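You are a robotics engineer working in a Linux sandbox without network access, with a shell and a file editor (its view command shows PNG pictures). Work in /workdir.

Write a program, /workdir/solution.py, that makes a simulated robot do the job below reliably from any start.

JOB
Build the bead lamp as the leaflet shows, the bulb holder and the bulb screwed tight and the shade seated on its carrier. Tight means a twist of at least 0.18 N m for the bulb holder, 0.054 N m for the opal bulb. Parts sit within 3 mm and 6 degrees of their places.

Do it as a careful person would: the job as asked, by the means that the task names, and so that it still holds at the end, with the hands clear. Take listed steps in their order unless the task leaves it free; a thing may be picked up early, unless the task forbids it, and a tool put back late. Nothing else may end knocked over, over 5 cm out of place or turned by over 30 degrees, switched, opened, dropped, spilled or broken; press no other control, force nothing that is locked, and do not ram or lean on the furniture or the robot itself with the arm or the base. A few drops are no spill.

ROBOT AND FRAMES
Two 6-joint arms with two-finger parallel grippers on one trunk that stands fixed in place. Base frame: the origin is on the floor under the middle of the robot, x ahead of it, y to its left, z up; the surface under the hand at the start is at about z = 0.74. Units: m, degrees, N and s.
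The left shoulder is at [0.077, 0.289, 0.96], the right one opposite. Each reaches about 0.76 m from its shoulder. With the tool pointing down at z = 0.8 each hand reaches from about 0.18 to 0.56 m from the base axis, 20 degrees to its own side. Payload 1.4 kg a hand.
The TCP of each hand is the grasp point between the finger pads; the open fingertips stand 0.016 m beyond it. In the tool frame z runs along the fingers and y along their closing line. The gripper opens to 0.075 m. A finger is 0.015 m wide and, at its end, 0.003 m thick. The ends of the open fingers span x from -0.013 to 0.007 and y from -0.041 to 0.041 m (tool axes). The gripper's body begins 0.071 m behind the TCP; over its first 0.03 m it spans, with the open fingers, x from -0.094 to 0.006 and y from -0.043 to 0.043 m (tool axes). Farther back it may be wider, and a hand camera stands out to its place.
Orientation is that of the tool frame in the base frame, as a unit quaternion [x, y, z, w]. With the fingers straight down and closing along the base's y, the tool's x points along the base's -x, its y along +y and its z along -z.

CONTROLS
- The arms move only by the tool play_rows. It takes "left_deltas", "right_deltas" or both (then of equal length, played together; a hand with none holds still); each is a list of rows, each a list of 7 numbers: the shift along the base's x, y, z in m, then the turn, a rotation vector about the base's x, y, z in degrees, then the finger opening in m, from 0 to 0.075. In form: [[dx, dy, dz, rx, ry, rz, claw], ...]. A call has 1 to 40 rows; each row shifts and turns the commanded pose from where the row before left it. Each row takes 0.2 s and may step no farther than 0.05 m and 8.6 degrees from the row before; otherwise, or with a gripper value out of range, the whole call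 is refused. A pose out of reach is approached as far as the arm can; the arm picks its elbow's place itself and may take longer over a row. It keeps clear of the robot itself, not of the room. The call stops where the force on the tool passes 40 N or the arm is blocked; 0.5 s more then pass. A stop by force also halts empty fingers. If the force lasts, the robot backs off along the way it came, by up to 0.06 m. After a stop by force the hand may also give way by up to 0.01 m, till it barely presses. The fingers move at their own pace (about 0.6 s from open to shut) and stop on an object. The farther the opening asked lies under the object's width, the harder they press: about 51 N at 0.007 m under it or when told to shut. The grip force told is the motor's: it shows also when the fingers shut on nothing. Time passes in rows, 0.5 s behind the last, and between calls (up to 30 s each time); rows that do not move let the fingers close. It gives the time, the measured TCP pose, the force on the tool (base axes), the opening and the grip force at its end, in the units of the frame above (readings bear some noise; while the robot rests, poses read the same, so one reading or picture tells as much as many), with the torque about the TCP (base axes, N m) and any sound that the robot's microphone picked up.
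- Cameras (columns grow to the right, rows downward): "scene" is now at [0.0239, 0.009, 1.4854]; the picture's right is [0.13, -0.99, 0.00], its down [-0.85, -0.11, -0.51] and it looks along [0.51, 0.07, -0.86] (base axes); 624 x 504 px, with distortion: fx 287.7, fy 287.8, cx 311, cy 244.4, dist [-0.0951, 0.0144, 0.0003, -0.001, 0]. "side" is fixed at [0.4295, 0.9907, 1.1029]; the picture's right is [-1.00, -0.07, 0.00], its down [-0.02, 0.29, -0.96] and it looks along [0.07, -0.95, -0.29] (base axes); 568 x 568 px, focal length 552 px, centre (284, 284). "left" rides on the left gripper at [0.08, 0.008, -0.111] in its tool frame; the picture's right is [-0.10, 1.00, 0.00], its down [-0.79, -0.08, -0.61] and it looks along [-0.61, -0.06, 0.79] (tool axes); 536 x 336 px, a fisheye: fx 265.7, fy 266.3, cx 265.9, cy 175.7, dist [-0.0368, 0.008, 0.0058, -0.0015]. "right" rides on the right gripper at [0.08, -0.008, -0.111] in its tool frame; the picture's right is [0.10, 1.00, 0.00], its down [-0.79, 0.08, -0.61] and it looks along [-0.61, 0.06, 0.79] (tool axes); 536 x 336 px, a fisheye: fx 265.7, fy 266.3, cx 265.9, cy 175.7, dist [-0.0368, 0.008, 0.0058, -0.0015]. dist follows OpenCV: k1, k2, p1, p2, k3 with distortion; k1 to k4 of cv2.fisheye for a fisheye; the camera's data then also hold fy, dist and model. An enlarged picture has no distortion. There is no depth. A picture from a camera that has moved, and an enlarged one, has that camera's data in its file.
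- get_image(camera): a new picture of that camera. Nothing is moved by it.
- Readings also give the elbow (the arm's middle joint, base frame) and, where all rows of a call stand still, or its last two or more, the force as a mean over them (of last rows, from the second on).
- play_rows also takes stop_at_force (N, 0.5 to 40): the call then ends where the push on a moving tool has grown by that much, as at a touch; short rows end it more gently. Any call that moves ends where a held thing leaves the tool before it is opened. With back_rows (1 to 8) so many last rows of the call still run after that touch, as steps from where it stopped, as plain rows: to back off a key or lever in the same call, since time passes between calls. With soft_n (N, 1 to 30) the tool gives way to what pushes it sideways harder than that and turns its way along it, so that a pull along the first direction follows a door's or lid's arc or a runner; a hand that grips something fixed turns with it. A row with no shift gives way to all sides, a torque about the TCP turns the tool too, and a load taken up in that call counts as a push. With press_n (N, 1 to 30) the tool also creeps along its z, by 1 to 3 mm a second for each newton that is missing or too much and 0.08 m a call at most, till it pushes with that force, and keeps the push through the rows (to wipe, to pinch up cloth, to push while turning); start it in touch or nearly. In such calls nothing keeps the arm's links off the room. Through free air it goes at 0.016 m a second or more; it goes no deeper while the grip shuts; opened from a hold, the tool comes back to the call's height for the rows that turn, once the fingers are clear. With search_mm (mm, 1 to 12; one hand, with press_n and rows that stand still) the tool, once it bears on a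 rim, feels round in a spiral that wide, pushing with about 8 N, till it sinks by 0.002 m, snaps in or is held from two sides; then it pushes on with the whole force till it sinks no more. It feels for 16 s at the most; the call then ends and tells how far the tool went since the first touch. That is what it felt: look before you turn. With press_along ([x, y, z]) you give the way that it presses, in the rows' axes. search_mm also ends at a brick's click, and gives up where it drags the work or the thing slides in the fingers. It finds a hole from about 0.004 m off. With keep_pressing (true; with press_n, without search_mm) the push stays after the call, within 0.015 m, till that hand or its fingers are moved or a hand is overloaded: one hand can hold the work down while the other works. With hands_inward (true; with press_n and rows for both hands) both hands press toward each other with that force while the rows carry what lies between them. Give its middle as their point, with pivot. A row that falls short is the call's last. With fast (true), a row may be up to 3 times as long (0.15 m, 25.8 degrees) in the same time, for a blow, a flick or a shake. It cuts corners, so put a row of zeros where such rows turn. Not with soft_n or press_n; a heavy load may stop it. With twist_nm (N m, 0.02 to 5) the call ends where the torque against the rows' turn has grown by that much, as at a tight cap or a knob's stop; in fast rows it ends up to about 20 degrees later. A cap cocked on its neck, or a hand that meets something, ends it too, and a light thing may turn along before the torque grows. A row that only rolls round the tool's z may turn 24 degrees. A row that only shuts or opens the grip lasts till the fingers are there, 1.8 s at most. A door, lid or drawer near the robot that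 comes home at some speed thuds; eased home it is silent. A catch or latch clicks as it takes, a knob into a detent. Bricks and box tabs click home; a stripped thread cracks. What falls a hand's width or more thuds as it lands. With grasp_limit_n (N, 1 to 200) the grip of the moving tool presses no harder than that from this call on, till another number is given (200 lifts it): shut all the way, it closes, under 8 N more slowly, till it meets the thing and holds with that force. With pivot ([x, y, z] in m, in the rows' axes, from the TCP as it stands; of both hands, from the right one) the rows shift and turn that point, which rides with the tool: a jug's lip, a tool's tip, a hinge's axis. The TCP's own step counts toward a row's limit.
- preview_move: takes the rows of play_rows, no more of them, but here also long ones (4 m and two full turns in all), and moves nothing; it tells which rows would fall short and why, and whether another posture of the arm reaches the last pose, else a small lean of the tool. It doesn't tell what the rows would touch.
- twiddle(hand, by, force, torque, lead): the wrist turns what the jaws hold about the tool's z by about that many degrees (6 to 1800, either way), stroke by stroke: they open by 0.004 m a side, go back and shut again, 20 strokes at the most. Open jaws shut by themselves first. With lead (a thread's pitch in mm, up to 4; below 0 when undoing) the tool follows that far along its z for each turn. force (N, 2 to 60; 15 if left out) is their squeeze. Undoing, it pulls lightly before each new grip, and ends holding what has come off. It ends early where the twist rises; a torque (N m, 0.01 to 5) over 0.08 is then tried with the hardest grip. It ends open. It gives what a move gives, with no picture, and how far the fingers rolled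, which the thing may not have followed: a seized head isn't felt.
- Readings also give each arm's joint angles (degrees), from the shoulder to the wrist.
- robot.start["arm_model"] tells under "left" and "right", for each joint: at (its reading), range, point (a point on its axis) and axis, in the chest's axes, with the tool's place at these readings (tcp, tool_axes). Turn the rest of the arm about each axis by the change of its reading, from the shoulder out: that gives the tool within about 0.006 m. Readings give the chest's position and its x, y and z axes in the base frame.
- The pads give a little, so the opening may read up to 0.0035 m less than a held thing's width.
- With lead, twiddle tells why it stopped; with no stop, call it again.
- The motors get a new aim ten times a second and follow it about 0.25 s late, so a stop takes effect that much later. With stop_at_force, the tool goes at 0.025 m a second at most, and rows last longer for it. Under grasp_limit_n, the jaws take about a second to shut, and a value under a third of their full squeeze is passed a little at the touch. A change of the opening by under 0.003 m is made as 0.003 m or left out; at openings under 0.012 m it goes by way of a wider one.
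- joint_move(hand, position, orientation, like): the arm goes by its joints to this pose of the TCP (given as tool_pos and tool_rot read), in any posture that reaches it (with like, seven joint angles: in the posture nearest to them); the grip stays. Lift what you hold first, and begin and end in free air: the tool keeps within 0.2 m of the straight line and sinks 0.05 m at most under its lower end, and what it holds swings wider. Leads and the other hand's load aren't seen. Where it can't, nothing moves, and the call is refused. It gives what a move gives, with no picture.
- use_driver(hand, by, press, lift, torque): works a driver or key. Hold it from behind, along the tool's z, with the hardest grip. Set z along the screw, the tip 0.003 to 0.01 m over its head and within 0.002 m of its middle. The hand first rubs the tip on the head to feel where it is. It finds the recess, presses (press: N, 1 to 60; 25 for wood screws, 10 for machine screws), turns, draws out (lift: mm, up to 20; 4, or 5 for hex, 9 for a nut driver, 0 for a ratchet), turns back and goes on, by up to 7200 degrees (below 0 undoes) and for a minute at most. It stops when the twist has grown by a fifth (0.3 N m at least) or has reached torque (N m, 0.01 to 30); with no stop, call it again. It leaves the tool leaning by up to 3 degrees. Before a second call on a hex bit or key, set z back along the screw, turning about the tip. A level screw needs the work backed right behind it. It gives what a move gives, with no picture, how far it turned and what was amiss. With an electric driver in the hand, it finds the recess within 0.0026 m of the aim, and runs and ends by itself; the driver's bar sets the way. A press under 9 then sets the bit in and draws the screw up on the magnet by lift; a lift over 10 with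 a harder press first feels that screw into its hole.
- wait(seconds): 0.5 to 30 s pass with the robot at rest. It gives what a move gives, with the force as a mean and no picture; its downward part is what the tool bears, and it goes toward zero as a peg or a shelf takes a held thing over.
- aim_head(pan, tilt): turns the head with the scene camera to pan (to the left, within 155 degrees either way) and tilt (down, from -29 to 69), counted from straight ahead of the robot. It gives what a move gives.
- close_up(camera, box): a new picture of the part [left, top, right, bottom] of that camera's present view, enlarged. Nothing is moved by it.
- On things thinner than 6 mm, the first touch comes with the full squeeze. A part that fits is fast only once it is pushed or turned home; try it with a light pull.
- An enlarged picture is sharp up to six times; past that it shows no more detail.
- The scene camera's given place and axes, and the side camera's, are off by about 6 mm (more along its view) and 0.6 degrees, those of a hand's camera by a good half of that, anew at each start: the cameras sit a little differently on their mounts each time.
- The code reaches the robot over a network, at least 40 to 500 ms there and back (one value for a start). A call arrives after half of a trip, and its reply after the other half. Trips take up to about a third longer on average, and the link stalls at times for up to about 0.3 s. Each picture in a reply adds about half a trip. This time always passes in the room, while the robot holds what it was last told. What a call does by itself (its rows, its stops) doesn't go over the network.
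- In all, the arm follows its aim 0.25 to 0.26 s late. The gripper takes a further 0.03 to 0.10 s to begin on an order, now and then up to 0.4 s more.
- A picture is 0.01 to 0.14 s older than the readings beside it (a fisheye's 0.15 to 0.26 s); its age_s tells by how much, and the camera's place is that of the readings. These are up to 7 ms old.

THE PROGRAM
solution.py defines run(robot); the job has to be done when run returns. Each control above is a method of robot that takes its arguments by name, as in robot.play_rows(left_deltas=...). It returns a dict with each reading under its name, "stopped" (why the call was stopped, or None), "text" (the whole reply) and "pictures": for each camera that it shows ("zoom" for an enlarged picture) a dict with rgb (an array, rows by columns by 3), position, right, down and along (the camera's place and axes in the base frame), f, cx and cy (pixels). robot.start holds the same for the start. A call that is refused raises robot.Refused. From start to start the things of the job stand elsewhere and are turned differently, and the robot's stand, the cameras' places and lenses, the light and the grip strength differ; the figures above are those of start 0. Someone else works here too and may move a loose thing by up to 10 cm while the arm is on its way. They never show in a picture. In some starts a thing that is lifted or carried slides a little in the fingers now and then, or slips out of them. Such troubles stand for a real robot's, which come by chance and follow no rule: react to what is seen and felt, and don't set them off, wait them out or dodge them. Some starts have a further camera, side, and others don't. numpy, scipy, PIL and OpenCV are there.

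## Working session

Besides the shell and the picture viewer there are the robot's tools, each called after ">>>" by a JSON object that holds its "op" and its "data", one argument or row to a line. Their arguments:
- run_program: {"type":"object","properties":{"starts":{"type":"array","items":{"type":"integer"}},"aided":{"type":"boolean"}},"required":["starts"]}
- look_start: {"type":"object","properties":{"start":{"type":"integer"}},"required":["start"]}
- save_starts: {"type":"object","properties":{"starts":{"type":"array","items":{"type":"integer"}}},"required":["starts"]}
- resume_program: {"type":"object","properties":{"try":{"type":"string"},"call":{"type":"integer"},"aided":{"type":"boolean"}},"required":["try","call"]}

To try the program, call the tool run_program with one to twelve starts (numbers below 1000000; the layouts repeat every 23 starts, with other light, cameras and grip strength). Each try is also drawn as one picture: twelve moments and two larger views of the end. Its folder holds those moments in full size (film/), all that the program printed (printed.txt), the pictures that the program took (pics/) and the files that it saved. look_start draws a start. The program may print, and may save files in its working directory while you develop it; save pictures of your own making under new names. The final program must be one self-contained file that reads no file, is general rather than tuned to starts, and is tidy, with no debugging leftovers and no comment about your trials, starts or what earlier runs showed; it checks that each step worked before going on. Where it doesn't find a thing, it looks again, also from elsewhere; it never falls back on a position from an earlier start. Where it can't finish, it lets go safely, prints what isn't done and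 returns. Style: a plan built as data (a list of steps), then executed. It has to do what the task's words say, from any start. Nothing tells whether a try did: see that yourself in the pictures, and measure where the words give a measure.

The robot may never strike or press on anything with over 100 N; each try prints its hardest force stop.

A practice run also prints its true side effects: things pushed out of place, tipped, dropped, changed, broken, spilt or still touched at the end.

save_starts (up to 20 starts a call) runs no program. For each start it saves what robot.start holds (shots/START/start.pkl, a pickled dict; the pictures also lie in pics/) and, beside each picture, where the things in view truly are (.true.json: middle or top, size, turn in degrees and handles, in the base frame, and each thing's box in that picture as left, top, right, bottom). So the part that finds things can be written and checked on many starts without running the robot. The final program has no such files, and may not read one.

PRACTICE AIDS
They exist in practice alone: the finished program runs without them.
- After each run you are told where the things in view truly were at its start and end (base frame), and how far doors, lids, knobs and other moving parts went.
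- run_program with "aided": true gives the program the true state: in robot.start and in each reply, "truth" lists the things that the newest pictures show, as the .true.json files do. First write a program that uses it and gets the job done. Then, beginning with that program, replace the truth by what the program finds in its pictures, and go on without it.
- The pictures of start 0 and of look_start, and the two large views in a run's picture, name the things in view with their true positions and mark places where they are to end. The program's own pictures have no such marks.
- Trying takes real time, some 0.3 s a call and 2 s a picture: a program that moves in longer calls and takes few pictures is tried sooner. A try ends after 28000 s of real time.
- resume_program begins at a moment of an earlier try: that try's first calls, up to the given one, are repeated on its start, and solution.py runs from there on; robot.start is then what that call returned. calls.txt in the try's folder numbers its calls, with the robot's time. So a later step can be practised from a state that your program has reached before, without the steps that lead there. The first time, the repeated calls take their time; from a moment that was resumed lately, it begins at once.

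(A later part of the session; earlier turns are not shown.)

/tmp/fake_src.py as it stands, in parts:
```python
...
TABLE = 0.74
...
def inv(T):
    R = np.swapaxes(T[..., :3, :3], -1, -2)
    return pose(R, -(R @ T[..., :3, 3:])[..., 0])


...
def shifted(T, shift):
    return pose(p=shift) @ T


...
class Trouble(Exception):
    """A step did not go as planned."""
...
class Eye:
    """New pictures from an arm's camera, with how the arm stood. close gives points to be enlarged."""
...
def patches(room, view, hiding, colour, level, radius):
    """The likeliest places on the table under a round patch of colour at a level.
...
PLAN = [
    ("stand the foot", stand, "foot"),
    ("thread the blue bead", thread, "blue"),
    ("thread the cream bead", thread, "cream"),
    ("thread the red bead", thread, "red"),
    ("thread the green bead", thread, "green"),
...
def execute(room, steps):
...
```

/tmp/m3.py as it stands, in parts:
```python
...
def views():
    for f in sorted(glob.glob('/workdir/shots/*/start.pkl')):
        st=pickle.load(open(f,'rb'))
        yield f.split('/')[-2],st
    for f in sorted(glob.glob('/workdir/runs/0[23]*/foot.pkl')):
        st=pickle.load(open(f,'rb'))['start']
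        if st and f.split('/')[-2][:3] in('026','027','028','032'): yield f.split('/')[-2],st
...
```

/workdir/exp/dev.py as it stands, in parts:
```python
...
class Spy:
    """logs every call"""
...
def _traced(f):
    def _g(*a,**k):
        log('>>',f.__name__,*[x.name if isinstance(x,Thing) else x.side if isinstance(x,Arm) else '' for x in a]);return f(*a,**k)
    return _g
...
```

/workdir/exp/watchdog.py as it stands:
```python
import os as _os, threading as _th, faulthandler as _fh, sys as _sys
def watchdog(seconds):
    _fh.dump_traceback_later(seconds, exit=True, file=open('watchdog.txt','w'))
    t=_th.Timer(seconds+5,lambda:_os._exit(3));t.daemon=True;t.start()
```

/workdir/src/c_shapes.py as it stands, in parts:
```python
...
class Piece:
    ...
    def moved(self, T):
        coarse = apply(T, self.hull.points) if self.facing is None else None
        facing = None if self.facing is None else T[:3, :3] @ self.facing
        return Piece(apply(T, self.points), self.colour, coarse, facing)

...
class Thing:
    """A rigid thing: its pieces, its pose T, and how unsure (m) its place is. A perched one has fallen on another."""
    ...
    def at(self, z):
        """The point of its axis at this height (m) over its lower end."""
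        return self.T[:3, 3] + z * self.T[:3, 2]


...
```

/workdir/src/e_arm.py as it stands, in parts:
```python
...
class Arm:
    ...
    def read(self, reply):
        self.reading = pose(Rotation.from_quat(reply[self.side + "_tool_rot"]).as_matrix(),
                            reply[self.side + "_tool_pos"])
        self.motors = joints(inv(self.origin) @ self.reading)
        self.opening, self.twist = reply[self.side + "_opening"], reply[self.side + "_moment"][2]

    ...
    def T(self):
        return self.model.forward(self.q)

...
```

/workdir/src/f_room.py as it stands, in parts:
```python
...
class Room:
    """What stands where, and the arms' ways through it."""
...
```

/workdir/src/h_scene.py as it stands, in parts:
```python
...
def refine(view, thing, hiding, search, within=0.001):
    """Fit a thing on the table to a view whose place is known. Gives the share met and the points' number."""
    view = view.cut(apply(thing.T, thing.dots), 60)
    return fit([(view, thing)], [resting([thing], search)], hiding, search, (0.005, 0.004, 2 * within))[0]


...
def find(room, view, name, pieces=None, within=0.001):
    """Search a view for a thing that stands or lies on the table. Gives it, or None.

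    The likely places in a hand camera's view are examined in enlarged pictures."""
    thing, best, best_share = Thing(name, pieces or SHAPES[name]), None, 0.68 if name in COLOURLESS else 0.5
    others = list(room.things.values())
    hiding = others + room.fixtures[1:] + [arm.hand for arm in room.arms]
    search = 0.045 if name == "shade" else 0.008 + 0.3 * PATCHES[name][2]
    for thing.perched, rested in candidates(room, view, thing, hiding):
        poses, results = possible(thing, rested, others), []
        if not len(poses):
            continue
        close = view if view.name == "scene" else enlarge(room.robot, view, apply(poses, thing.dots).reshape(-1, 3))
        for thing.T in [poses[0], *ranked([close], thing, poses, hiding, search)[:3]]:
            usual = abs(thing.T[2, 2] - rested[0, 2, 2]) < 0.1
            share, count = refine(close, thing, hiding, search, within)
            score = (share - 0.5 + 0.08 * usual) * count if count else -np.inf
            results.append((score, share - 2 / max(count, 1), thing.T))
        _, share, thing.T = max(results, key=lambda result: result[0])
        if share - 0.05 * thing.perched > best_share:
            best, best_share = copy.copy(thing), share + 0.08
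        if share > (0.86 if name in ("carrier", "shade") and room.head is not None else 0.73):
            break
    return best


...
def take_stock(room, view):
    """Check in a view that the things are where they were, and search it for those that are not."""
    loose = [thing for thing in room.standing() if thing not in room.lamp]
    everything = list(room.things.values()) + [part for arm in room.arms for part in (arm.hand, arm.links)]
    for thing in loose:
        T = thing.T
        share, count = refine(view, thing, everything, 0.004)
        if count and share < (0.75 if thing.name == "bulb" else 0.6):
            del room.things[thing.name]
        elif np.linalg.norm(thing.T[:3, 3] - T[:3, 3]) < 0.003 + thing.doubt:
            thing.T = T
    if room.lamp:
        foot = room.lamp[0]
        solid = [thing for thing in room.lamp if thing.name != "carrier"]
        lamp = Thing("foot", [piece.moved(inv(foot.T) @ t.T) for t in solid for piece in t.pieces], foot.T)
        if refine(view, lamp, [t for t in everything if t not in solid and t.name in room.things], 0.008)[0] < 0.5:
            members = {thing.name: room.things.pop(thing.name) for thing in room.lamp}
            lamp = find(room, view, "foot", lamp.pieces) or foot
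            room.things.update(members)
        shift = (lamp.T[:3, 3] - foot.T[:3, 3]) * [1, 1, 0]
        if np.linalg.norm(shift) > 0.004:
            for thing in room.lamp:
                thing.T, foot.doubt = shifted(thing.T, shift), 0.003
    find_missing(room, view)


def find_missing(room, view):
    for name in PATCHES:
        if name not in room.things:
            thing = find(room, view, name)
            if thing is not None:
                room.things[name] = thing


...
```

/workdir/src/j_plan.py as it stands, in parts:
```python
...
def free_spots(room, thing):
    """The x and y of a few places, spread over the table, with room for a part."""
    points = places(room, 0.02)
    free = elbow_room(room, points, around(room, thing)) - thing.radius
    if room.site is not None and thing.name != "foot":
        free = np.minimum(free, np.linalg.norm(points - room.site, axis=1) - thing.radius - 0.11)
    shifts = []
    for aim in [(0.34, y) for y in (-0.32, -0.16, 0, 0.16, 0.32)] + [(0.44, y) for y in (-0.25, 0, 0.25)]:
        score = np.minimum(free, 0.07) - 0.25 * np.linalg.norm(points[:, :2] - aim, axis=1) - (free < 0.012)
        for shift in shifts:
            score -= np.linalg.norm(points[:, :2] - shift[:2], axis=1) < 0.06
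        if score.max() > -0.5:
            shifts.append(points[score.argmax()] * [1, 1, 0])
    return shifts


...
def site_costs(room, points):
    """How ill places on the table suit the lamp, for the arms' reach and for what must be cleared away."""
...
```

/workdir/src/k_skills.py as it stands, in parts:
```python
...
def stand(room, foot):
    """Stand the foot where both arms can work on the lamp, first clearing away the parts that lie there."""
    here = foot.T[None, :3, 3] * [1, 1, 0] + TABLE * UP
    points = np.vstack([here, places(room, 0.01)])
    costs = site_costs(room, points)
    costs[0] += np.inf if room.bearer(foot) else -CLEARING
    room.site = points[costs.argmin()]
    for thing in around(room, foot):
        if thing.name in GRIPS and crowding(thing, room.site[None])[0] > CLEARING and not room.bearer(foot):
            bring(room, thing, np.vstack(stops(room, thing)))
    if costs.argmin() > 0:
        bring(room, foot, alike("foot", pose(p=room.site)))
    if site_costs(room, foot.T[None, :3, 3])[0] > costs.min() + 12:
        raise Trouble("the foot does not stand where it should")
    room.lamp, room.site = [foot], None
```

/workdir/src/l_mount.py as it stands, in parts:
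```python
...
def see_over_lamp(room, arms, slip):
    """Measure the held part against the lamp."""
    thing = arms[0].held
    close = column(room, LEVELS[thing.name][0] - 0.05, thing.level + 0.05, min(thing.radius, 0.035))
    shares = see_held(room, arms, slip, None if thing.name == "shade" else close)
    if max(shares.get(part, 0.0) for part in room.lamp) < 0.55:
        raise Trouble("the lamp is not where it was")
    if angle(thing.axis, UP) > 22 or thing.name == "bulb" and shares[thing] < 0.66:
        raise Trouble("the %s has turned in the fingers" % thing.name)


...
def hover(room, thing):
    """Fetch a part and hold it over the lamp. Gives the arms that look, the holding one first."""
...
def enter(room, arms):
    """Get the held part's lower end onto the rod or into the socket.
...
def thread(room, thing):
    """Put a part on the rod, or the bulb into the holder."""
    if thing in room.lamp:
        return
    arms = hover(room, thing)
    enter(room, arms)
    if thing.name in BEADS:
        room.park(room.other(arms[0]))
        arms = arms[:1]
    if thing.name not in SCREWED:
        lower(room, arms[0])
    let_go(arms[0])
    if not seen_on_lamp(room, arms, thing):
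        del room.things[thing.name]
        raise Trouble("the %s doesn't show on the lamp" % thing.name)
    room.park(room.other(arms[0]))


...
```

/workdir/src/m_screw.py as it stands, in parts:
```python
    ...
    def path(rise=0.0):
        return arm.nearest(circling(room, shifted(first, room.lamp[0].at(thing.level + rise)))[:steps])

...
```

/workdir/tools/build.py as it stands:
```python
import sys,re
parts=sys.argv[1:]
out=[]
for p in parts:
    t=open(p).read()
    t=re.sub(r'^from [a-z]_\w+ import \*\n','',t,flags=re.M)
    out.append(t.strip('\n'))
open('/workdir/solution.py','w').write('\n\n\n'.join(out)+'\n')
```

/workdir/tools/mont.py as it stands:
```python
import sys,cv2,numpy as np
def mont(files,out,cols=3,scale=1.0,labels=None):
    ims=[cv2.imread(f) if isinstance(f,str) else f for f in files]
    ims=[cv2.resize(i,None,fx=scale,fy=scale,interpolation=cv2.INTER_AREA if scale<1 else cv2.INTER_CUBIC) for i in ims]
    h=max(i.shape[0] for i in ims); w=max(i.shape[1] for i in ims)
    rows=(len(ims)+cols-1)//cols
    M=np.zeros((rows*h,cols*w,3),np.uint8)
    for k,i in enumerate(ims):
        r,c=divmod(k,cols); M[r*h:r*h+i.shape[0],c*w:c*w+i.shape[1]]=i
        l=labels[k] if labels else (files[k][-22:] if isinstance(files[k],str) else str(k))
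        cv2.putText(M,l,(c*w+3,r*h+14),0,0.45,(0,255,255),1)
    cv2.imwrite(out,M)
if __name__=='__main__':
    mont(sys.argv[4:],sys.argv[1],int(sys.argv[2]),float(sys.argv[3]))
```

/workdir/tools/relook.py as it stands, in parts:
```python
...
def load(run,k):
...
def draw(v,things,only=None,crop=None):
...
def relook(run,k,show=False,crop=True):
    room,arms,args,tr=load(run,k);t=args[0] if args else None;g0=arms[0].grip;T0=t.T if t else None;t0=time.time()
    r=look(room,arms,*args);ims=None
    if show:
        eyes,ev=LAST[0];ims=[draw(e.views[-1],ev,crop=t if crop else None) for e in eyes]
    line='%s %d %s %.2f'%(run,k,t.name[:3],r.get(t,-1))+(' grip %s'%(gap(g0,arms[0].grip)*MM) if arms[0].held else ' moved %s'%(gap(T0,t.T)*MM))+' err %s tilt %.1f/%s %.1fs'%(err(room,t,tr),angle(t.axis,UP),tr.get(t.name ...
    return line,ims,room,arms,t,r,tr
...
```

```bash
cd /workdir; cat runs/0[2-4]*/printed.txt | grep -o "the [a-z]* is not where it was" | sort | uniq -c; ls -d runs/0[2-4]* | wc -l; for f in $(grep -l "not where it was" runs/0[2-4]*/log.txt); do echo $(basename $(dirname $f)) $(grep "SAVED\|TROUBLE" $f | grep -B1 "is not where it was" | cut -c1-50 | tr '\n' ' '); done | grep -v "^042"; python3 tools/mont.py view/a.png 4 0.5 runs/043_start205/film/* > /dev/null 2>&1; ls runs/043_start205/film
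```

```text
      4 the blue is not where it was
      9 the bulb is not where it was
     28 the carrier is not where it was
      4 the cream is not where it was
     12 the foot is not where it was
      7 the green is not where it was
      3 the holder is not where it was
      6 the lamp is not where it was
      4 the red is not where it was
      6 the shade is not where it was
154
024_start5 SAVED blue 30 TROUBLE t=60 the blue is not where it was @ thread
026_start1 SAVED holder 245 TROUBLE t=444 the holder is not where it was @ scr
026_start3 SAVED green 156 TROUBLE t=291 the green is not where it was @ thre
026_start30 SAVED green 157 TROUBLE t=221 the green is not where it was @ thre -- TROUBLE t=1012 the shade sits askew @ cover TROUBLE t=1028 the shade is not where it was @ cov TROUBLE t=1046 the shade is not where it was @ cov
027_start16 SAVED green 181 TROUBLE t=279 the green is not where it was @ thre
027_start19 SAVED foot 0 TROUBLE t=69 the foot is not where it was @ stand>
027_start22 SAVED foot 0 TROUBLE t=68 the foot is not where it was @ stand>
027_start6 TROUBLE t=180 the cream has turned in the fingers TROUBLE t=219 the cream is not where it was @ thre
028_start49 SAVED foot 0 TROUBLE t=33 the foot is not where it was @ stand>
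028_start55 SAVED green 177 TROUBLE t=336 the green is not where it was @ thre
028_start56 SAVED holder 271 TROUBLE t=370 the holder is not where it was @ scr
028_start59 SAVED foot 0 TROUBLE t=65 the foot is not where it was @ stand>
032_start74 SAVED foot 0 TROUBLE t=29 the foot is not where it was @ stand>
032_start75 SAVED blue 30 TROUBLE t=91 the lamp is not where it was @ thread
032_start76 SAVED blue 30 TROUBLE t=78 the lamp is not where it was @ thread
032_start78 SAVED blue 31 TROUBLE t=70 the blue is not where it was @ thread
032_start79 SAVED foot 0 TROUBLE t=32 the foot is not where it was @ stand>
033_start84 SAVED blue 14 TROUBLE t=31 the blue is not where it was @ thread
033_start86 SAVED red 87 TROUBLE t=149 the red is not where it was @ thread
033_start88 SAVED foot 0 TROUBLE t=66 the foot is not where it was @ stand>
033_start90 SAVED bulb 601 TROUBLE t=913 the bulb is not where it was @ screw
033_start91 SAVED red 139 TROUBLE t=216 the red is not where it was @ thread
040_start127 SAVED cream 159 TROUBLE t=202 the cream is not where it was @ thre
040_start159 TROUBLE t=1278 the bulb is nowhere to be seen @ wi TROUBLE t=1497 the bulb is not where it was @ scre TROUBLE t=1552 the bulb is not where it was @ scre TROUBLE t=1623 the bulb is not where it was @ scre TROUBLE t=1687 the bulb is not where it was @ scre TROUBLE t=1753 the bulb is not where it was @ scre
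040_start170 SAVED cream 142 TROUBLE t=180 the cream is not where it was @ thre
040_start90 SAVED foot 0 TROUBLE t=105 the foot is not where it was @ stand
041_start100 SAVED bulb 553 TROUBLE t=831 the bulb is not where it was @ screw
041_start110 TROUBLE t=800 the bulb did not stay where it was p TROUBLE t=822 the bulb is not where it was @ screw
041_start118 SAVED foot 0 TROUBLE t=59 the foot is not where it was @ stand>
041_start136 SAVED blue 97 TROUBLE t=116 the lamp is not where it was @ threa
041_start159 SAVED foot 0 TROUBLE t=98 the foot is not where it was @ stand>
00_0s.png
01_45s.png
02_99s.png
03_140s.png
04_206s.png
05_287s.png
06_459s.png
07_592s.png
08_735s.png
09_862s.png
10_1064s.png
11_1183s.png
```

View /workdir/runs/043_start205/film.png

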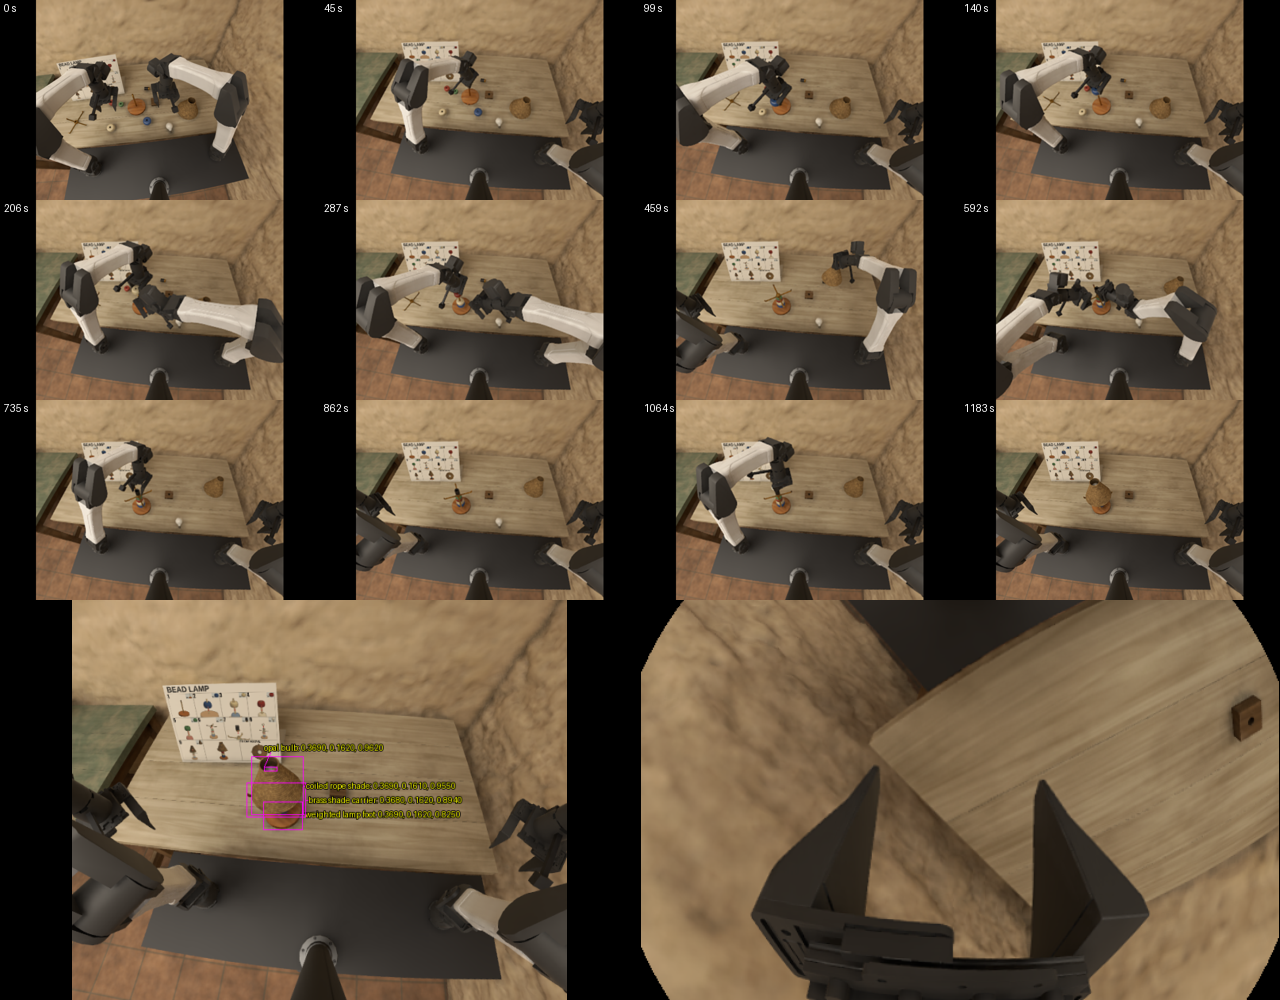

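View /workdir/runs/044_start218/film.png

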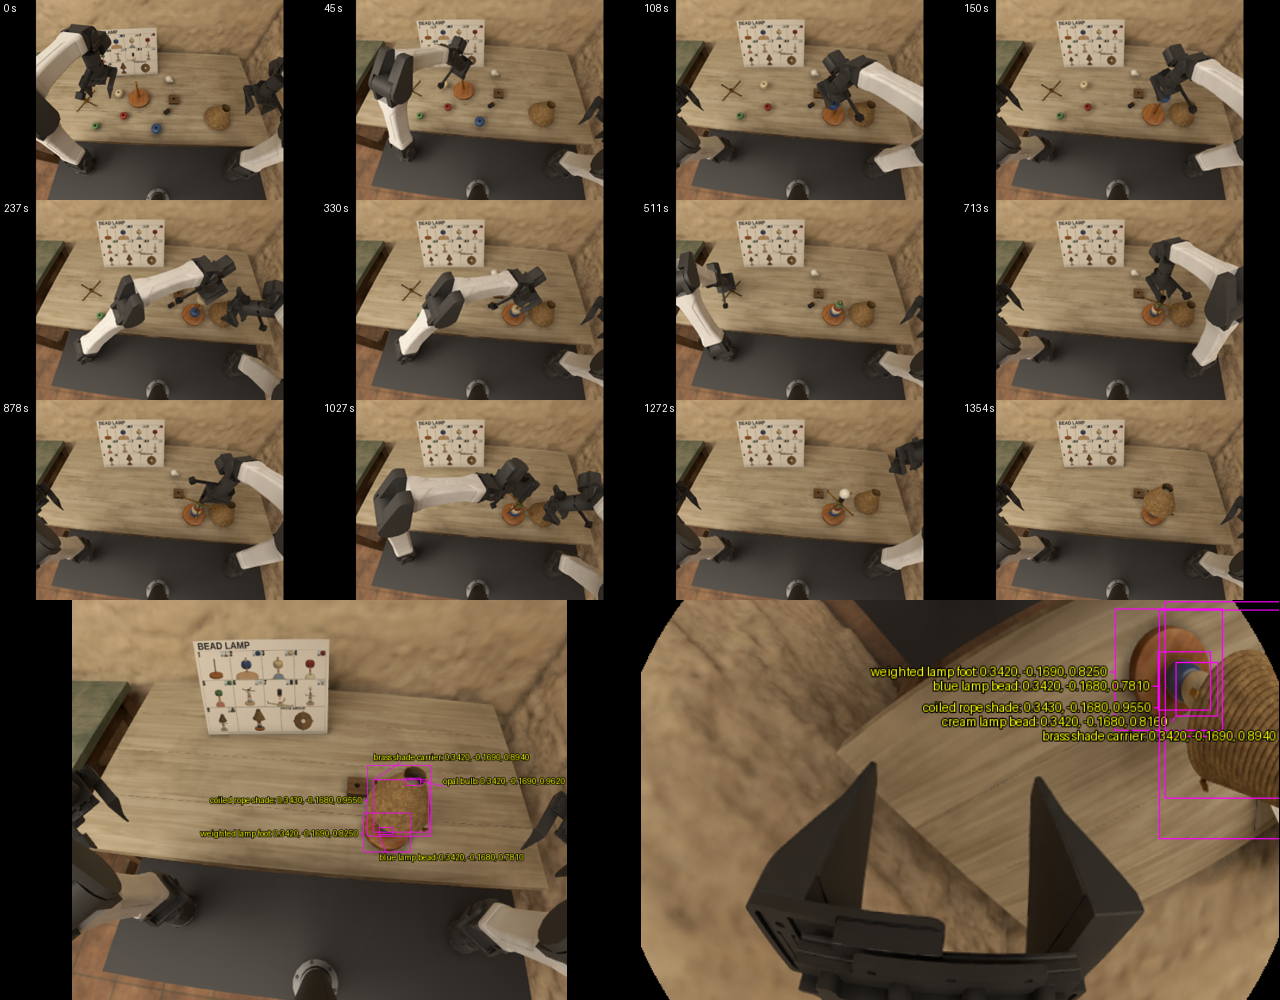

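```bash
cd /workdir; python3 - <<'EOF'
def sub(p,a,b):
    s=open(p).read();assert s.count(a)==1,(p,a);open(p,'w').write(s.replace(a,b))
sub('src/j_plan.py','''    if room.site is not None and thing.name != "foot":
''','''    if room.site is not None and not room.lamp and thing.name != "foot":
''')
sub('src/k_skills.py','''    room.lamp, room.site = [foot], None
''','''    room.lamp, room.site = [foot], foot.at(0)


def keep_standing(room):
    """Stand the foot anew if it has been moved off its site while it is still bare."""
    foot = room.things["foot"]
    if not room.lamp or room.lamp == [foot] and np.linalg.norm(foot.at(0) - room.site) > 0.015:
        room.lamp = []
        stand(room, foot)
''')
sub('src/l_mount.py','''        return
    arms = hover(room, thing)
    enter(room, arms)
''','''        return
    keep_standing(room)
    arms = hover(room, thing)
    enter(room, arms)
''')
EOF
cat exp/full.py tools/mk.sh tools/sm.sh; sed -n 80,140p exp/dev.py; grep -n "site" src/*.py | grep -v "^src/k_"
```

```text
def run(robot):
    watchdog(2400)
    execute(Room(Spy(robot)),PLAN)
cd /workdir; python3 tools/build.py src/[a-z]_*.py exp/watchdog.py exp/dev.py "$@" && (cd /tmp; PYTHONDONTWRITEBYTECODE=1 python3 -c "import sys;sys.path.insert(0,'/workdir');import solution") && wc -l solution.py; date
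# usage: sm.sh run  -> steps and troubles
cd /workdir; for d in runs/$1_*; do echo "$d: $(grep -E '^STEP' $d/log.txt | awk '{printf "%s%s:%s ", substr($2,1,3), ($3=="True"?"":"!"), substr($5,4)}') $(grep -E '^STEP' $d/log.txt | tail -1 | cut -d' ' -f6-) takes $(grep -c '>> take' $d/log.txt) aligns $(grep -c '>> align' $d/log.txt)"; done
_follow=Arm.follow
def follow(arm,path,*a,**k):
    q0=arm.q;r=_follow(arm,path,*a,**k)
    log('     miss',(gap(arm.model.forward(np.array(path)[-1]),arm.T)*MM).round(1).tolist(),'dq',np.degrees(arm.q-q0).round(1).tolist(),'lag',np.degrees(arm.command-arm.motors).round(2).tolist(),'lev',(100*levers(arm.q)[1:4]).round().tolist())
    print(int(arm.side=='left'),int(k.get('free',True) and not r),k.get('rest',1),a[0] if a else k.get('pace',1),int(arm.held is not None),*np.degrees(np.r_[arm.q-q0,arm.command-arm.motors]).round(3),*levers(arm.q).round(3),*arm.sense,*np.degrees(arm.q).round(1),file=_LAG)
    return r
_LAG=open('lag.txt','w',buffering=1)
Arm.follow=follow

import traceback as _tb
def report(e):
    tb=_tb.extract_tb(e.__traceback__)
    msg='TROUBLE t=%.0f %s%s @ %s'%(_room[0].robot.last.get('t',0),'' if isinstance(e,Trouble) else type(e).__name__+' ',str(e)[:150],'>'.join(f.name for f in tb[1:] if not f.name.startswith('_')))
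    log(msg);print(msg[:110])
    if not isinstance(e,Trouble): log(''.join(_tb.format_exception(e)))
_room=[None];_perform=perform;_t0=_time.time()
def perform(room,action,name):
    _room[0]=room;save(room,name);t=room.robot.last.get('t',0);r=_perform(room,action,name)
    log('STEP',name,r,'t=%.0f dt=%.0f real=%.0f cpu=%.0f'%(room.robot.last.get('t',0),room.robot.last.get('t',0)-t,_time.time()-_t0,_time.process_time()));return r
def _traced(f):
    def _g(*a,**k):
        log('>>',f.__name__,*[x.name if isinstance(x,Thing) else x.side if isinstance(x,Arm) else '' for x in a]);return f(*a,**k)
    return _g
for _n in 'take put_down nudge rake enter align lower recover search_lamp search_table free_hand call_watcher seen_on_lamp'.split(): globals()[_n]=_traced(globals()[_n])
_stroke=stroke
def stroke(arm,thing,path,twists):
    n=len(twists);r=_stroke(arm,thing,path,twists);log('STROKE',thing.name,len(path),r,twists[n:]);return r
src/f_room.py:47:        self.front, self.head, self.site = 0.3, None, None
src/j_plan.py:21:    if room.site is not None and not room.lamp and thing.name != "foot":
src/j_plan.py:22:        free = np.minimum(free, np.linalg.norm(points - room.site, axis=1) - thing.radius - 0.11)
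src/j_plan.py:145:def site_costs(room, points):
```

```bash
cd /workdir; rm -f view/a.png; python3 tools/mont.py view/a.png 2 1.0 runs/043_start205/film/05* runs/043_start205/film/06* runs/043_start205/film/07* runs/043_start205/film/08*
```

```text
(no output)
```

View /workdir/view/a.png

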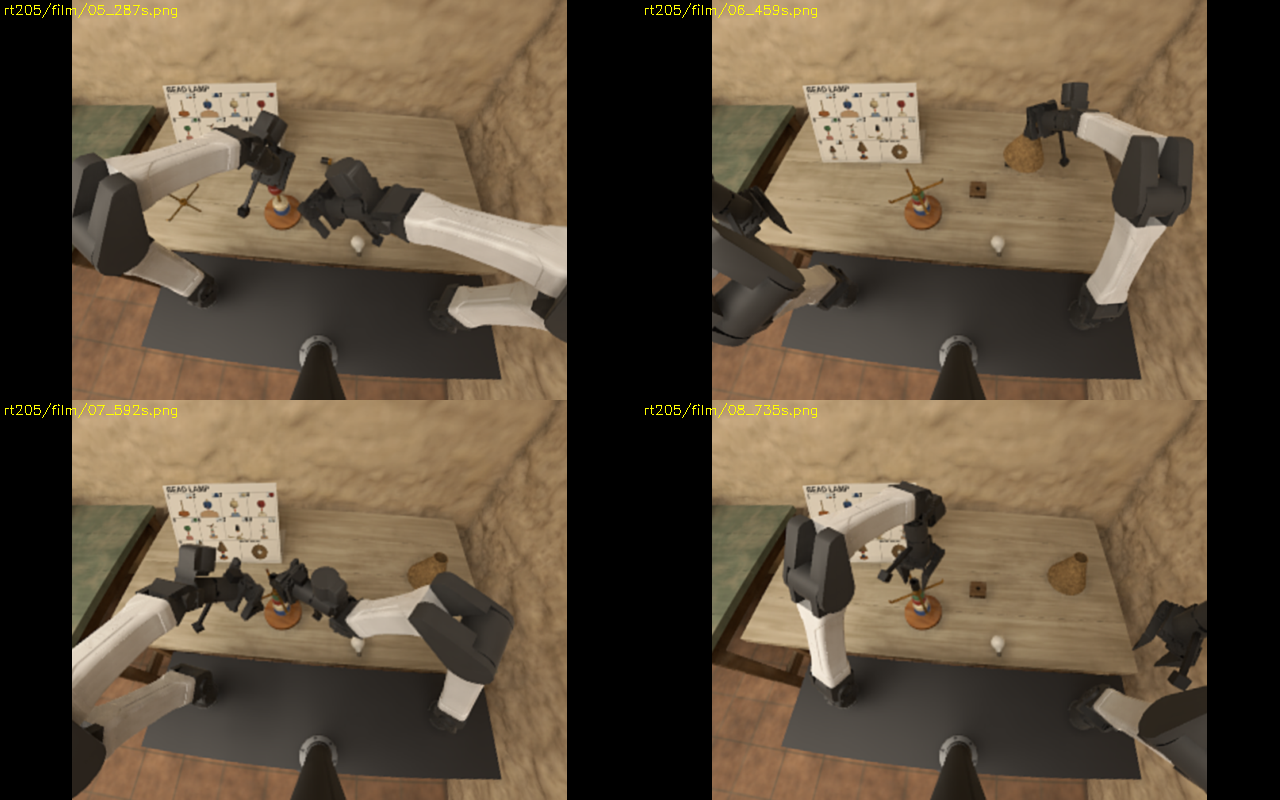

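```bash
cd /workdir; cat > exp/short.py <<'EOF'

stand=_traced(stand)
def run(robot):
    watchdog(900)
    room=Room(Spy(robot));execute(room,PLAN[:3]);print('site',room.site.round(3),'cost %.1f'%site_costs(room,room.things['foot'].at(0)[None])[0])
EOF
sh tools/mk.sh exp/short.py
```

```text
2539 solution.py
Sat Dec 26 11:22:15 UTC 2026
```

>>> {"op": "run_program", "data": {
  "starts": [215,205,218,75,76,136],
  "aided": true
}}

```text
start 215: the program ran to its end; ended at 169 s after 112 calls; force stops 0; side effects: none; picture: runs/045_start215/film.png
truly, at the start (base frame, m): weighted lamp foot middle [0.513, 0.0, 0.825], turned 76.0 degrees; blue lamp bead middle [0.51, 0.248, 0.759], turned -88.0 degrees; cream lamp bead middle [0.532, 0.386, 0.756], turned -20.0 degrees; red lamp bead middle [0.387, 0.146, 0.754], turned -119.0 degrees; green lamp bead middle [0.419, -0.141, 0.752], turned 89.0 degrees; brass shade carrier middle [0.464, 0.541, 0.748], turned -11.0 degrees; coiled rope shade middle [0.432, -0.307, 0.806], turned -120.0 degrees; bulb holder middle [0.678, -0.358, 0.753], turned 22.0 degrees; opal bulb middle [0.688, -0.126, 0.757], turned 70.0 degrees; drilled bulb block middle [0.57, -0.13, 0.751], turned -90.0 degrees
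truly, at the end (base frame, m): weighted lamp foot middle [0.384, -0.036, 0.825], turned 57.0 degrees; blue lamp bead middle [0.384, -0.035, 0.781], turned -136.0 degrees; cream lamp bead middle [0.385, -0.036, 0.816], turned -79.0 degrees; red lamp bead middle [0.387, 0.146, 0.754], turned -119.0 degrees; green lamp bead middle [0.419, -0.141, 0.752], turned 89.0 degrees; brass shade carrier middle [0.464, 0.541, 0.748], turned -11.0 degrees; coiled rope shade middle [0.432, -0.307, 0.806], turned -120.0 degrees; bulb holder middle [0.678, -0.358, 0.753], turned 22.0 degrees; opal bulb middle [0.688, -0.126, 0.757], turned 70.0 degrees
The lamp is built.
site [ 0.39 -0.04  0.74] cost 5.4

start 205: the program ran to its end; ended at 306 s after 190 calls; force stops 0; side effects: none; picture: runs/045_start205/film.png
truly, at the start (base frame, m): weighted lamp foot middle [0.446, 0.108, 0.825], turned -91.0 degrees; blue lamp bead middle [0.322, 0.038, 0.759], turned -18.0 degrees; cream lamp bead middle [0.302, 0.28, 0.756], turned 178.0 degrees; red lamp bead middle [0.498, 0.294, 0.754], turned 102.0 degrees; green lamp bead middle [0.477, 0.223, 0.752], turned -94.0 degrees; brass shade carrier middle [0.373, 0.543, 0.748], turned 159.0 degrees; coiled rope shade middle [0.379, -0.259, 0.806], turned 115.0 degrees; bulb holder middle [0.6, 0.021, 0.753], turned -125.0 degrees; opal bulb middle [0.258, -0.105, 0.757], turned 132.0 degrees; drilled bulb block middle [0.47, -0.03, 0.751], turned -90.0 degrees; leaflet middle [0.666, 0.418, 0.873], turned -87.0 degrees
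truly, at the end (base frame, m): weighted lamp foot middle [0.289, 0.103, 0.825], turned -129.0 degrees; blue lamp bead middle [0.289, 0.104, 0.781], turned -33.0 degrees; cream lamp bead middle [0.289, 0.104, 0.816], turned 166.0 degrees; red lamp bead middle [0.498, 0.294, 0.754], turned 102.0 degrees; green lamp bead middle [0.477, 0.223, 0.752], turned -94.0 degrees; brass shade carrier middle [0.373, 0.543, 0.748], turned 159.0 degrees; coiled rope shade middle [0.379, -0.259, 0.806], turned 115.0 degrees; bulb holder middle [0.6, 0.021, 0.753], turned -125.0 degrees; opal bulb middle [0.258, -0.105, 0.757], turned 132.0 degrees
TROUBLE t=90 the lamp is not where it was @ thread>hover>see_over_lamp
The lamp is built.
site [0.28 0.1  0.74] cost 3.0

start 218: the program ran to its end; ended at 290 s after 163 calls; force stops 0; side effects: none; picture: runs/045_start218/film.png
truly, at the start (base frame, m): weighted lamp foot middle [0.475, 0.134, 0.825], turned -179.0 degrees; blue lamp bead middle [0.277, 0.019, 0.759], turned 154.0 degrees; cream lamp bead middle [0.5, 0.265, 0.756], turned -10.0 degrees; red lamp bead middle [0.348, 0.211, 0.754], turned -18.0 degrees; green lamp bead middle [0.28, 0.36, 0.752], turned 148.0 degrees; brass shade carrier middle [0.447, 0.473, 0.748], turned 66.0 degrees; coiled rope shade middle [0.355, -0.337, 0.806], turned 130.0 degrees; bulb holder middle [0.387, -0.042, 0.753], turned -77.0 degrees; opal bulb middle [0.619, -0.059, 0.757], turned -70.0 degrees; drilled bulb block middle [0.47, -0.08, 0.751], turned -90.0 degrees
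truly, at the end (base frame, m): weighted lamp foot middle [0.3, -0.121, 0.825], turned 150.0 degrees; blue lamp bead middle [0.3, -0.121, 0.781], turned 124.0 degrees; cream lamp bead middle [0.3, -0.121, 0.816], turned 110.0 degrees; red lamp bead middle [0.348, 0.211, 0.754], turned -18.0 degrees; green lamp bead middle [0.28, 0.36, 0.752], turned 148.0 degrees; brass shade carrier middle [0.447, 0.473, 0.748], turned 66.0 degrees; coiled rope shade middle [0.33, -0.419, 0.806], turned 129.0 degrees; bulb holder middle [0.369, -0.075, 0.754], turned -128.0 degrees; opal bulb middle [0.619, -0.059, 0.757], turned -70.0 degrees
TROUBLE t=167 the cream slipped out of the fingers @ thread>hover>travel>follow>follow>play
TROUBLE t=207 the cream slipped out of the fingers @ thread>hover>travel>follow>follow>play
The lamp is built.
site [ 0.3  -0.12  0.74] cost 4.6

start 75: the program ran to its end; ended at 200 s after 110 calls; force stops 0; side effects: none; picture: runs/045_start75/film.png
truly, at the start (base frame, m): weighted lamp foot middle [0.45, 0.12, 0.825], turned -90.0 degrees; blue lamp bead middle [0.288, 0.27, 0.759], turned 71.0 degrees; cream lamp bead middle [0.404, 0.233, 0.756], turned -7.0 degrees; red lamp bead middle [0.564, 0.26, 0.754], turned -97.0 degrees; green lamp bead middle [0.327, 0.068, 0.752], turned -104.0 degrees; brass shade carrier middle [0.4, 0.512, 0.748], turned -142.0 degrees; coiled rope shade middle [0.562, -0.247, 0.806], turned 131.0 degrees; bulb holder middle [0.582, 0.069, 0.753], turned -178.0 degrees; opal bulb middle [0.556, -0.062, 0.757], turned 22.0 degrees; drilled bulb block middle [0.47, -0.03, 0.751], turned -90.0 degrees; leaflet middle [0.735, 0.372, 0.873], turned -86.0 degrees
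truly, at the end (base frame, m): weighted lamp foot middle [0.281, -0.117, 0.825], turned -134.0 degrees; blue lamp bead middle [0.281, -0.117, 0.781], turned 67.0 degrees; cream lamp bead middle [0.281, -0.117, 0.816], turned -52.0 degrees; red lamp bead middle [0.564, 0.26, 0.754], turned -97.0 degrees; green lamp bead middle [0.327, 0.068, 0.752], turned -104.0 degrees; brass shade carrier middle [0.4, 0.512, 0.748], turned -142.0 degrees; coiled rope shade middle [0.562, -0.247, 0.806], turned 131.0 degrees; bulb holder middle [0.582, 0.069, 0.753], turned -178.0 degrees; opal bulb middle [0.556, -0.062, 0.757], turned 22.0 degrees
The lamp is built.
site [ 0.28 -0.12  0.74] cost 3.0

start 76: the program ran to its end; ended at 196 s after 130 calls; force stops 0; side effects: none; picture: runs/045_start76/film.png
truly, at the start (base frame, m): weighted lamp foot middle [0.593, 0.052, 0.825], turned -58.0 degrees; blue lamp bead middle [0.396, 0.17, 0.759], turned -17.0 degrees; cream lamp bead middle [0.543, 0.268, 0.756], turned -159.0 degrees; red lamp bead middle [0.549, 0.186, 0.754], turned -99.0 degrees; green lamp bead middle [0.44, 0.282, 0.752], turned -96.0 degrees; brass shade carrier middle [0.541, 0.444, 0.748], turned 130.0 degrees; coiled rope shade middle [0.514, -0.369, 0.806], turned -75.0 degrees; bulb holder middle [0.502, -0.101, 0.753], turned 62.0 degrees; opal bulb middle [0.75, -0.09, 0.757], turned -18.0 degrees; drilled bulb block middle [0.57, -0.13, 0.751], turned -90.0 degrees
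truly, at the end (base frame, m): weighted lamp foot middle [0.379, 0.05, 0.825], turned -69.0 degrees; blue lamp bead middle [0.379, 0.049, 0.781], turned -47.0 degrees; cream lamp bead middle [0.379, 0.05, 0.816], turned 170.0 degrees; red lamp bead middle [0.549, 0.186, 0.754], turned -99.0 degrees; green lamp bead middle [0.44, 0.282, 0.752], turned -96.0 degrees; brass shade carrier middle [0.541, 0.444, 0.748], turned 130.0 degrees; coiled rope shade middle [0.514, -0.369, 0.806], turned -75.0 degrees; bulb holder middle [0.502, -0.101, 0.753], turned 62.0 degrees; opal bulb middle [0.75, -0.09, 0.757], turned -18.0 degrees
The lamp is built.
site [0.37 0.05 0.74] cost 4.4

start 136: the program ran to its end; ended at 163 s after 112 calls; force stops 0; side effects: none; picture: runs/045_start136/film.png
truly, at the start (base frame, m): weighted lamp foot middle [0.446, 0.108, 0.825], turned -91.0 degrees; blue lamp bead middle [0.322, 0.038, 0.759], turned -18.0 degrees; cream lamp bead middle [0.302, 0.28, 0.756], turned 178.0 degrees; red lamp bead middle [0.498, 0.294, 0.754], turned 102.0 degrees; green lamp bead middle [0.477, 0.223, 0.752], turned -94.0 degrees; brass shade carrier middle [0.373, 0.543, 0.748], turned 159.0 degrees; coiled rope shade middle [0.379, -0.259, 0.806], turned 115.0 degrees; bulb holder middle [0.6, 0.021, 0.753], turned -125.0 degrees; opal bulb middle [0.258, -0.105, 0.757], turned 132.0 degrees; drilled bulb block middle [0.47, -0.03, 0.751], turned -90.0 degrees; leaflet middle [0.666, 0.418, 0.873], turned -87.0 degrees
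truly, at the end (base frame, m): weighted lamp foot middle [0.289, 0.15, 0.825], turned -106.0 degrees; blue lamp bead middle [0.289, 0.151, 0.781], turned -2.0 degrees; cream lamp bead middle [0.289, 0.15, 0.816], turned 178.0 degrees; red lamp bead middle [0.498, 0.294, 0.754], turned 102.0 degrees; green lamp bead middle [0.477, 0.223, 0.752], turned -94.0 degrees; brass shade carrier middle [0.373, 0.543, 0.748], turned 159.0 degrees; coiled rope shade middle [0.379, -0.259, 0.806], turned 115.0 degrees; bulb holder middle [0.6, 0.021, 0.753], turned -125.0 degrees; opal bulb middle [0.258, -0.105, 0.757], turned 132.0 degrees
The lamp is built.
site [0.29 0.15 0.74] cost 3.7
```

```bash
cd /workdir; python3 - <<'EOF'
def sub(p,a,b):
    s=open(p).read();assert s.count(a)==1,(p,a);open(p,'w').write(s.replace(a,b))
sub('src/h_scene.py','''    if room.lamp:
        foot = room.lamp[0]
        solid = [thing for thing in room.lamp if thing.name != "carrier"]
        lamp = Thing("foot", [piece.moved(inv(foot.T) @ t.T) for t in solid for piece in t.pieces], foot.T)
        if refine(view, lamp, [t for t in everything if t not in solid and t.name in room.things], 0.008)[0] < 0.5:
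            members = {thing.name: room.things.pop(thing.name) for thing in room.lamp}
            lamp = find(room, view, "foot", lamp.pieces) or foot
            room.things.update(members)
        shift = (lamp.T[:3, 3] - foot.T[:3, 3]) * [1, 1, 0]
        if np.linalg.norm(shift) > 0.004:
            for thing in room.lamp:
                thing.T, foot.doubt = shifted(thing.T, shift), 0.003
    find_missing(room, view)
''','''    if room.lamp:
        find_lamp(room, view)
    find_missing(room, view)


def find_lamp(room, view):
    """Check in a view that the lamp is where it was, and search the view for it if it is not."""
    foot = room.lamp[0]
    solid = [thing for thing in room.lamp if thing.name != "carrier"]
    lamp = Thing("foot", [piece.moved(inv(foot.T) @ t.T) for t in solid for piece in t.pieces], foot.T)
    hiding = [thing for thing in room.things.values() if thing not in solid] + [arm.hand for arm in room.arms]
    if refine(view, lamp, hiding, 0.008)[0] < 0.5:
        lamp = find(room, view, "foot", lamp.pieces) or foot
    shift = (lamp.T[:3, 3] - foot.T[:3, 3]) * [1, 1, 0]
    if np.linalg.norm(shift) > 0.004:
        for thing in room.lamp:
            thing.T, foot.doubt = shifted(thing.T, shift), 0.003
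''')
sub('src/h_scene.py','''    others = list(room.things.values())
    hiding = others + room.fixtures[1:]''','''    others = [other for other in room.things.values() if name != "foot" or other not in room.lamp]
    hiding = others + room.fixtures[1:]''')
sub('src/l_mount.py','''< 0.55:
        raise Trouble("the lamp is not where it was")
''','''< 0.55:
        for arm in arms:
            find_lamp(room, Eye(room, arm).views[0])
        raise Trouble("the lamp is not where it was")
''')
EOF
cat > /tmp/fl.py <<'EOF'
import sys;sys.path.insert(0,'/workdir/tools')
import relook
from relook import *
relook.enlarge=lambda robot,view,points:view
for run in ['032_start75','032_start76','041_start136','045_start205']:
    L=open('/workdir/runs/%s/log.txt'%run).read().split('\n');i=[n for n,l in enumerate(L) if 'lamp is not where' in l][0]
    k=int([l for l in L[:i] if l.startswith('look')][-1].split()[0][4:])
    if not os.path.exists('/workdir/runs/%s/look%03d.pkl'%(run,k)): print(run,'no pkl');continue
    room,arms,args,tr=load(run,k);eyes=[]
    for a in arms:
        while not room.robot.fs[0].endswith('_%s.png'%a.side): room.robot.fs.pop(0)
        eyes.append(Eye(room,a))
    T0=room.lamp[0].T;print(run,'stale',1e3*T0[:2,3],'true',1e3*np.array(tr['foot']['centre'][:2]))
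    for e in eyes:
        room.lamp[0].T=T0;t0=time.time();find_lamp(room,e.views[0]);print('  ',e.arm.side,1e3*room.lamp[0].T[:2,3],'%.1fs'%(time.time()-t0))
EOF
python3 /tmp/fl.py; grep -n "TROUBLE\|>> \|SURVEY\|STEP" runs/045_start205/log.txt | cut -c1-150 | head -40
```

```text
032_start75 stale [ 281.2 -117.3] true [ 327. -203.]
   right [ 281.2 -117.3] 0.4s
   left [ 291.7 -137.3] 0.0s
032_start76 stale [374.3  53.9] true [384.  -6.]
   left [374.3  53.9] 0.4s
12:SURVEY 1 front 0.212 {'foot': [0.441, 0.109, 0.825, 0], 'shade': [0.376, -0.256, 0.806, 0], 'blue': [0.318, 0.039, 0.759, 0], 'red': [0.492, 0.295,
13:>> take  left foot  
34:>> put_down  left 
46:STEP foot True t=62 dt=62 real=63 cpu=14
48:>> take  left blue  
63:>> call_watcher  left 
67:TROUBLE t=90 the lamp is not where it was @ thread>hover>see_over_lamp
68:>> recover 
69:>> free_hand  right
70:>> free_hand  left
75:>> put_down  left 
90:SURVEY 2 front 0.212 {'shade': [0.376, -0.256, 0.806, 0], 'blue': [0.391, 0.341, 0.759, 0], 'red': [0.494, 0.296, 0.755, 0], 'green': [0.472, 0.225
91:>> stand  foot
92:>> take  left foot  
109:>> put_down  left 
121:>> take  left blue  
138:>> call_watcher  left 
145:>> enter  
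146:>> align     
172:>> lower  left
178:>> seen_on_lamp   blue
180:STEP blue True t=224 dt=162 real=221 cpu=34
182:>> take  left cream  
197:>> call_watcher  left 
204:>> enter  
205:>> align     
235:>> lower  left
241:>> seen_on_lamp   cream
243:STEP cream True t=299 dt=75 real=306 cpu=46
244:>> free_hand  right
245:>> free_hand  leftTraceback (most recent call last):
  File "/tmp/fl.py", line 15, in <module>
    room.lamp[0].T=T0;t0=time.time();find_lamp(room,e.views[0]);print('  ',e.arm.side,1e3*room.lamp[0].T[:2,3],'%.1fs'%(time.time()-t0))
                                     ~~~~~~~~~^^^^^^^^^^^^^^^^^
  File "src", line 1458, in find_lamp
  File "src", line 1409, in find
  File "src", line 1081, in enlarge
  File "src", line 1061, in zoom_of
  File "/workdir/tools/relook.py", line 21, in close_up
    assert 'zoom' in s.fs[0],s.fs[0]
           ^^^^^^^^^^^^^^^^^
AssertionError: /workdir/runs/032_start76/pics/061_left.png
```

```bash
cd /workdir; cat > /tmp/fl.py <<'EOF'
import sys;sys.path.insert(0,'/workdir/tools')
from relook import *
sys.modules['relook'].enlarge=lambda robot,view,points:view
ims=[]
for run in ['032_start75','032_start76','041_start136','045_start205']:
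    L=open('/workdir/runs/%s/log.txt'%run).read().split('\n');i=[n for n,l in enumerate(L) if 'lamp is not where' in l][0]
    k=int([l for l in L[:i] if l.startswith('look')][-1].split()[0][4:])
    if not os.path.exists('/workdir/runs/%s/look%03d.pkl'%(run,k)): print(run,'no pkl');continue
    room,arms,args,tr=load(run,k);eyes=[]
    for a in arms:
        while not room.robot.fs[0].endswith('_%s.png'%a.side): room.robot.fs.pop(0)
        eyes.append(Eye(room,a))
    T0=room.lamp[0].T;print(run,'stale',1e3*T0[:2,3],'true',1e3*np.array(tr['foot']['centre'][:2]))
    for e in eyes:
        room.lamp[0].T=T0;t0=time.time();find_lamp(room,e.views[0]);print('  ',e.arm.side,1e3*room.lamp[0].T[:2,3],'%.1fs'%(time.time()-t0),(1e3*patches(room,e.views[0],[],'foot',TABLE+.0185,.06)[:,:2]).round().tolist())
        ims.append(draw(e.views[0],list(room.things.values())))
while len(ims)%2: ims.append(0*ims[0])
cv2.imwrite('/workdir/view/a.png',np.vstack([np.hstack(ims[i:i+2]) for i in range(0,len(ims),2)]))
EOF
rm -f view/a.png; python3 /tmp/fl.py
```

```text
032_start75 stale [ 281.2 -117.3] true [ 327. -203.]
   right [ 281.2 -117.3] 0.3s [[466.0, -44.0], [196.0, 618.0], [196.0, 460.0]]
   left [ 291.7 -137.3] 0.0s [[322.0, -188.0], [462.0, -28.0], [768.0, -420.0], [526.0, -232.0]]
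032_start76 stale [374.3  53.9] true [384.  -6.]
   left [376.   -3.6] 0.4s [[384.0, -2.0], [472.0, -344.0], [838.0, 174.0]]
   right [376.9  -4.1] 0.3s [[364.0, -10.0], [634.0, -412.0], [536.0, -118.0], [530.0, -342.0], [844.0, 180.0]]
041_start136 stale [285.6 152.7] true [370. 140.]
   left [366.1 140.7] 0.3s [[350.0, 148.0], [372.0, -226.0], [406.0, -334.0]]
   right [365.4 143.4] 0.4s [[352.0, 132.0], [474.0, -8.0], [672.0, 758.0]]
045_start205 stale [288.1 153.3] true [360. 159.]
   left [354.9 161.5] 0.4s [[350.0, 152.0], [476.0, -518.0], [378.0, -218.0], [448.0, -428.0], [638.0, 304.0]]
   right [348.7 157.1] 0.4s [[354.0, 144.0]]
```

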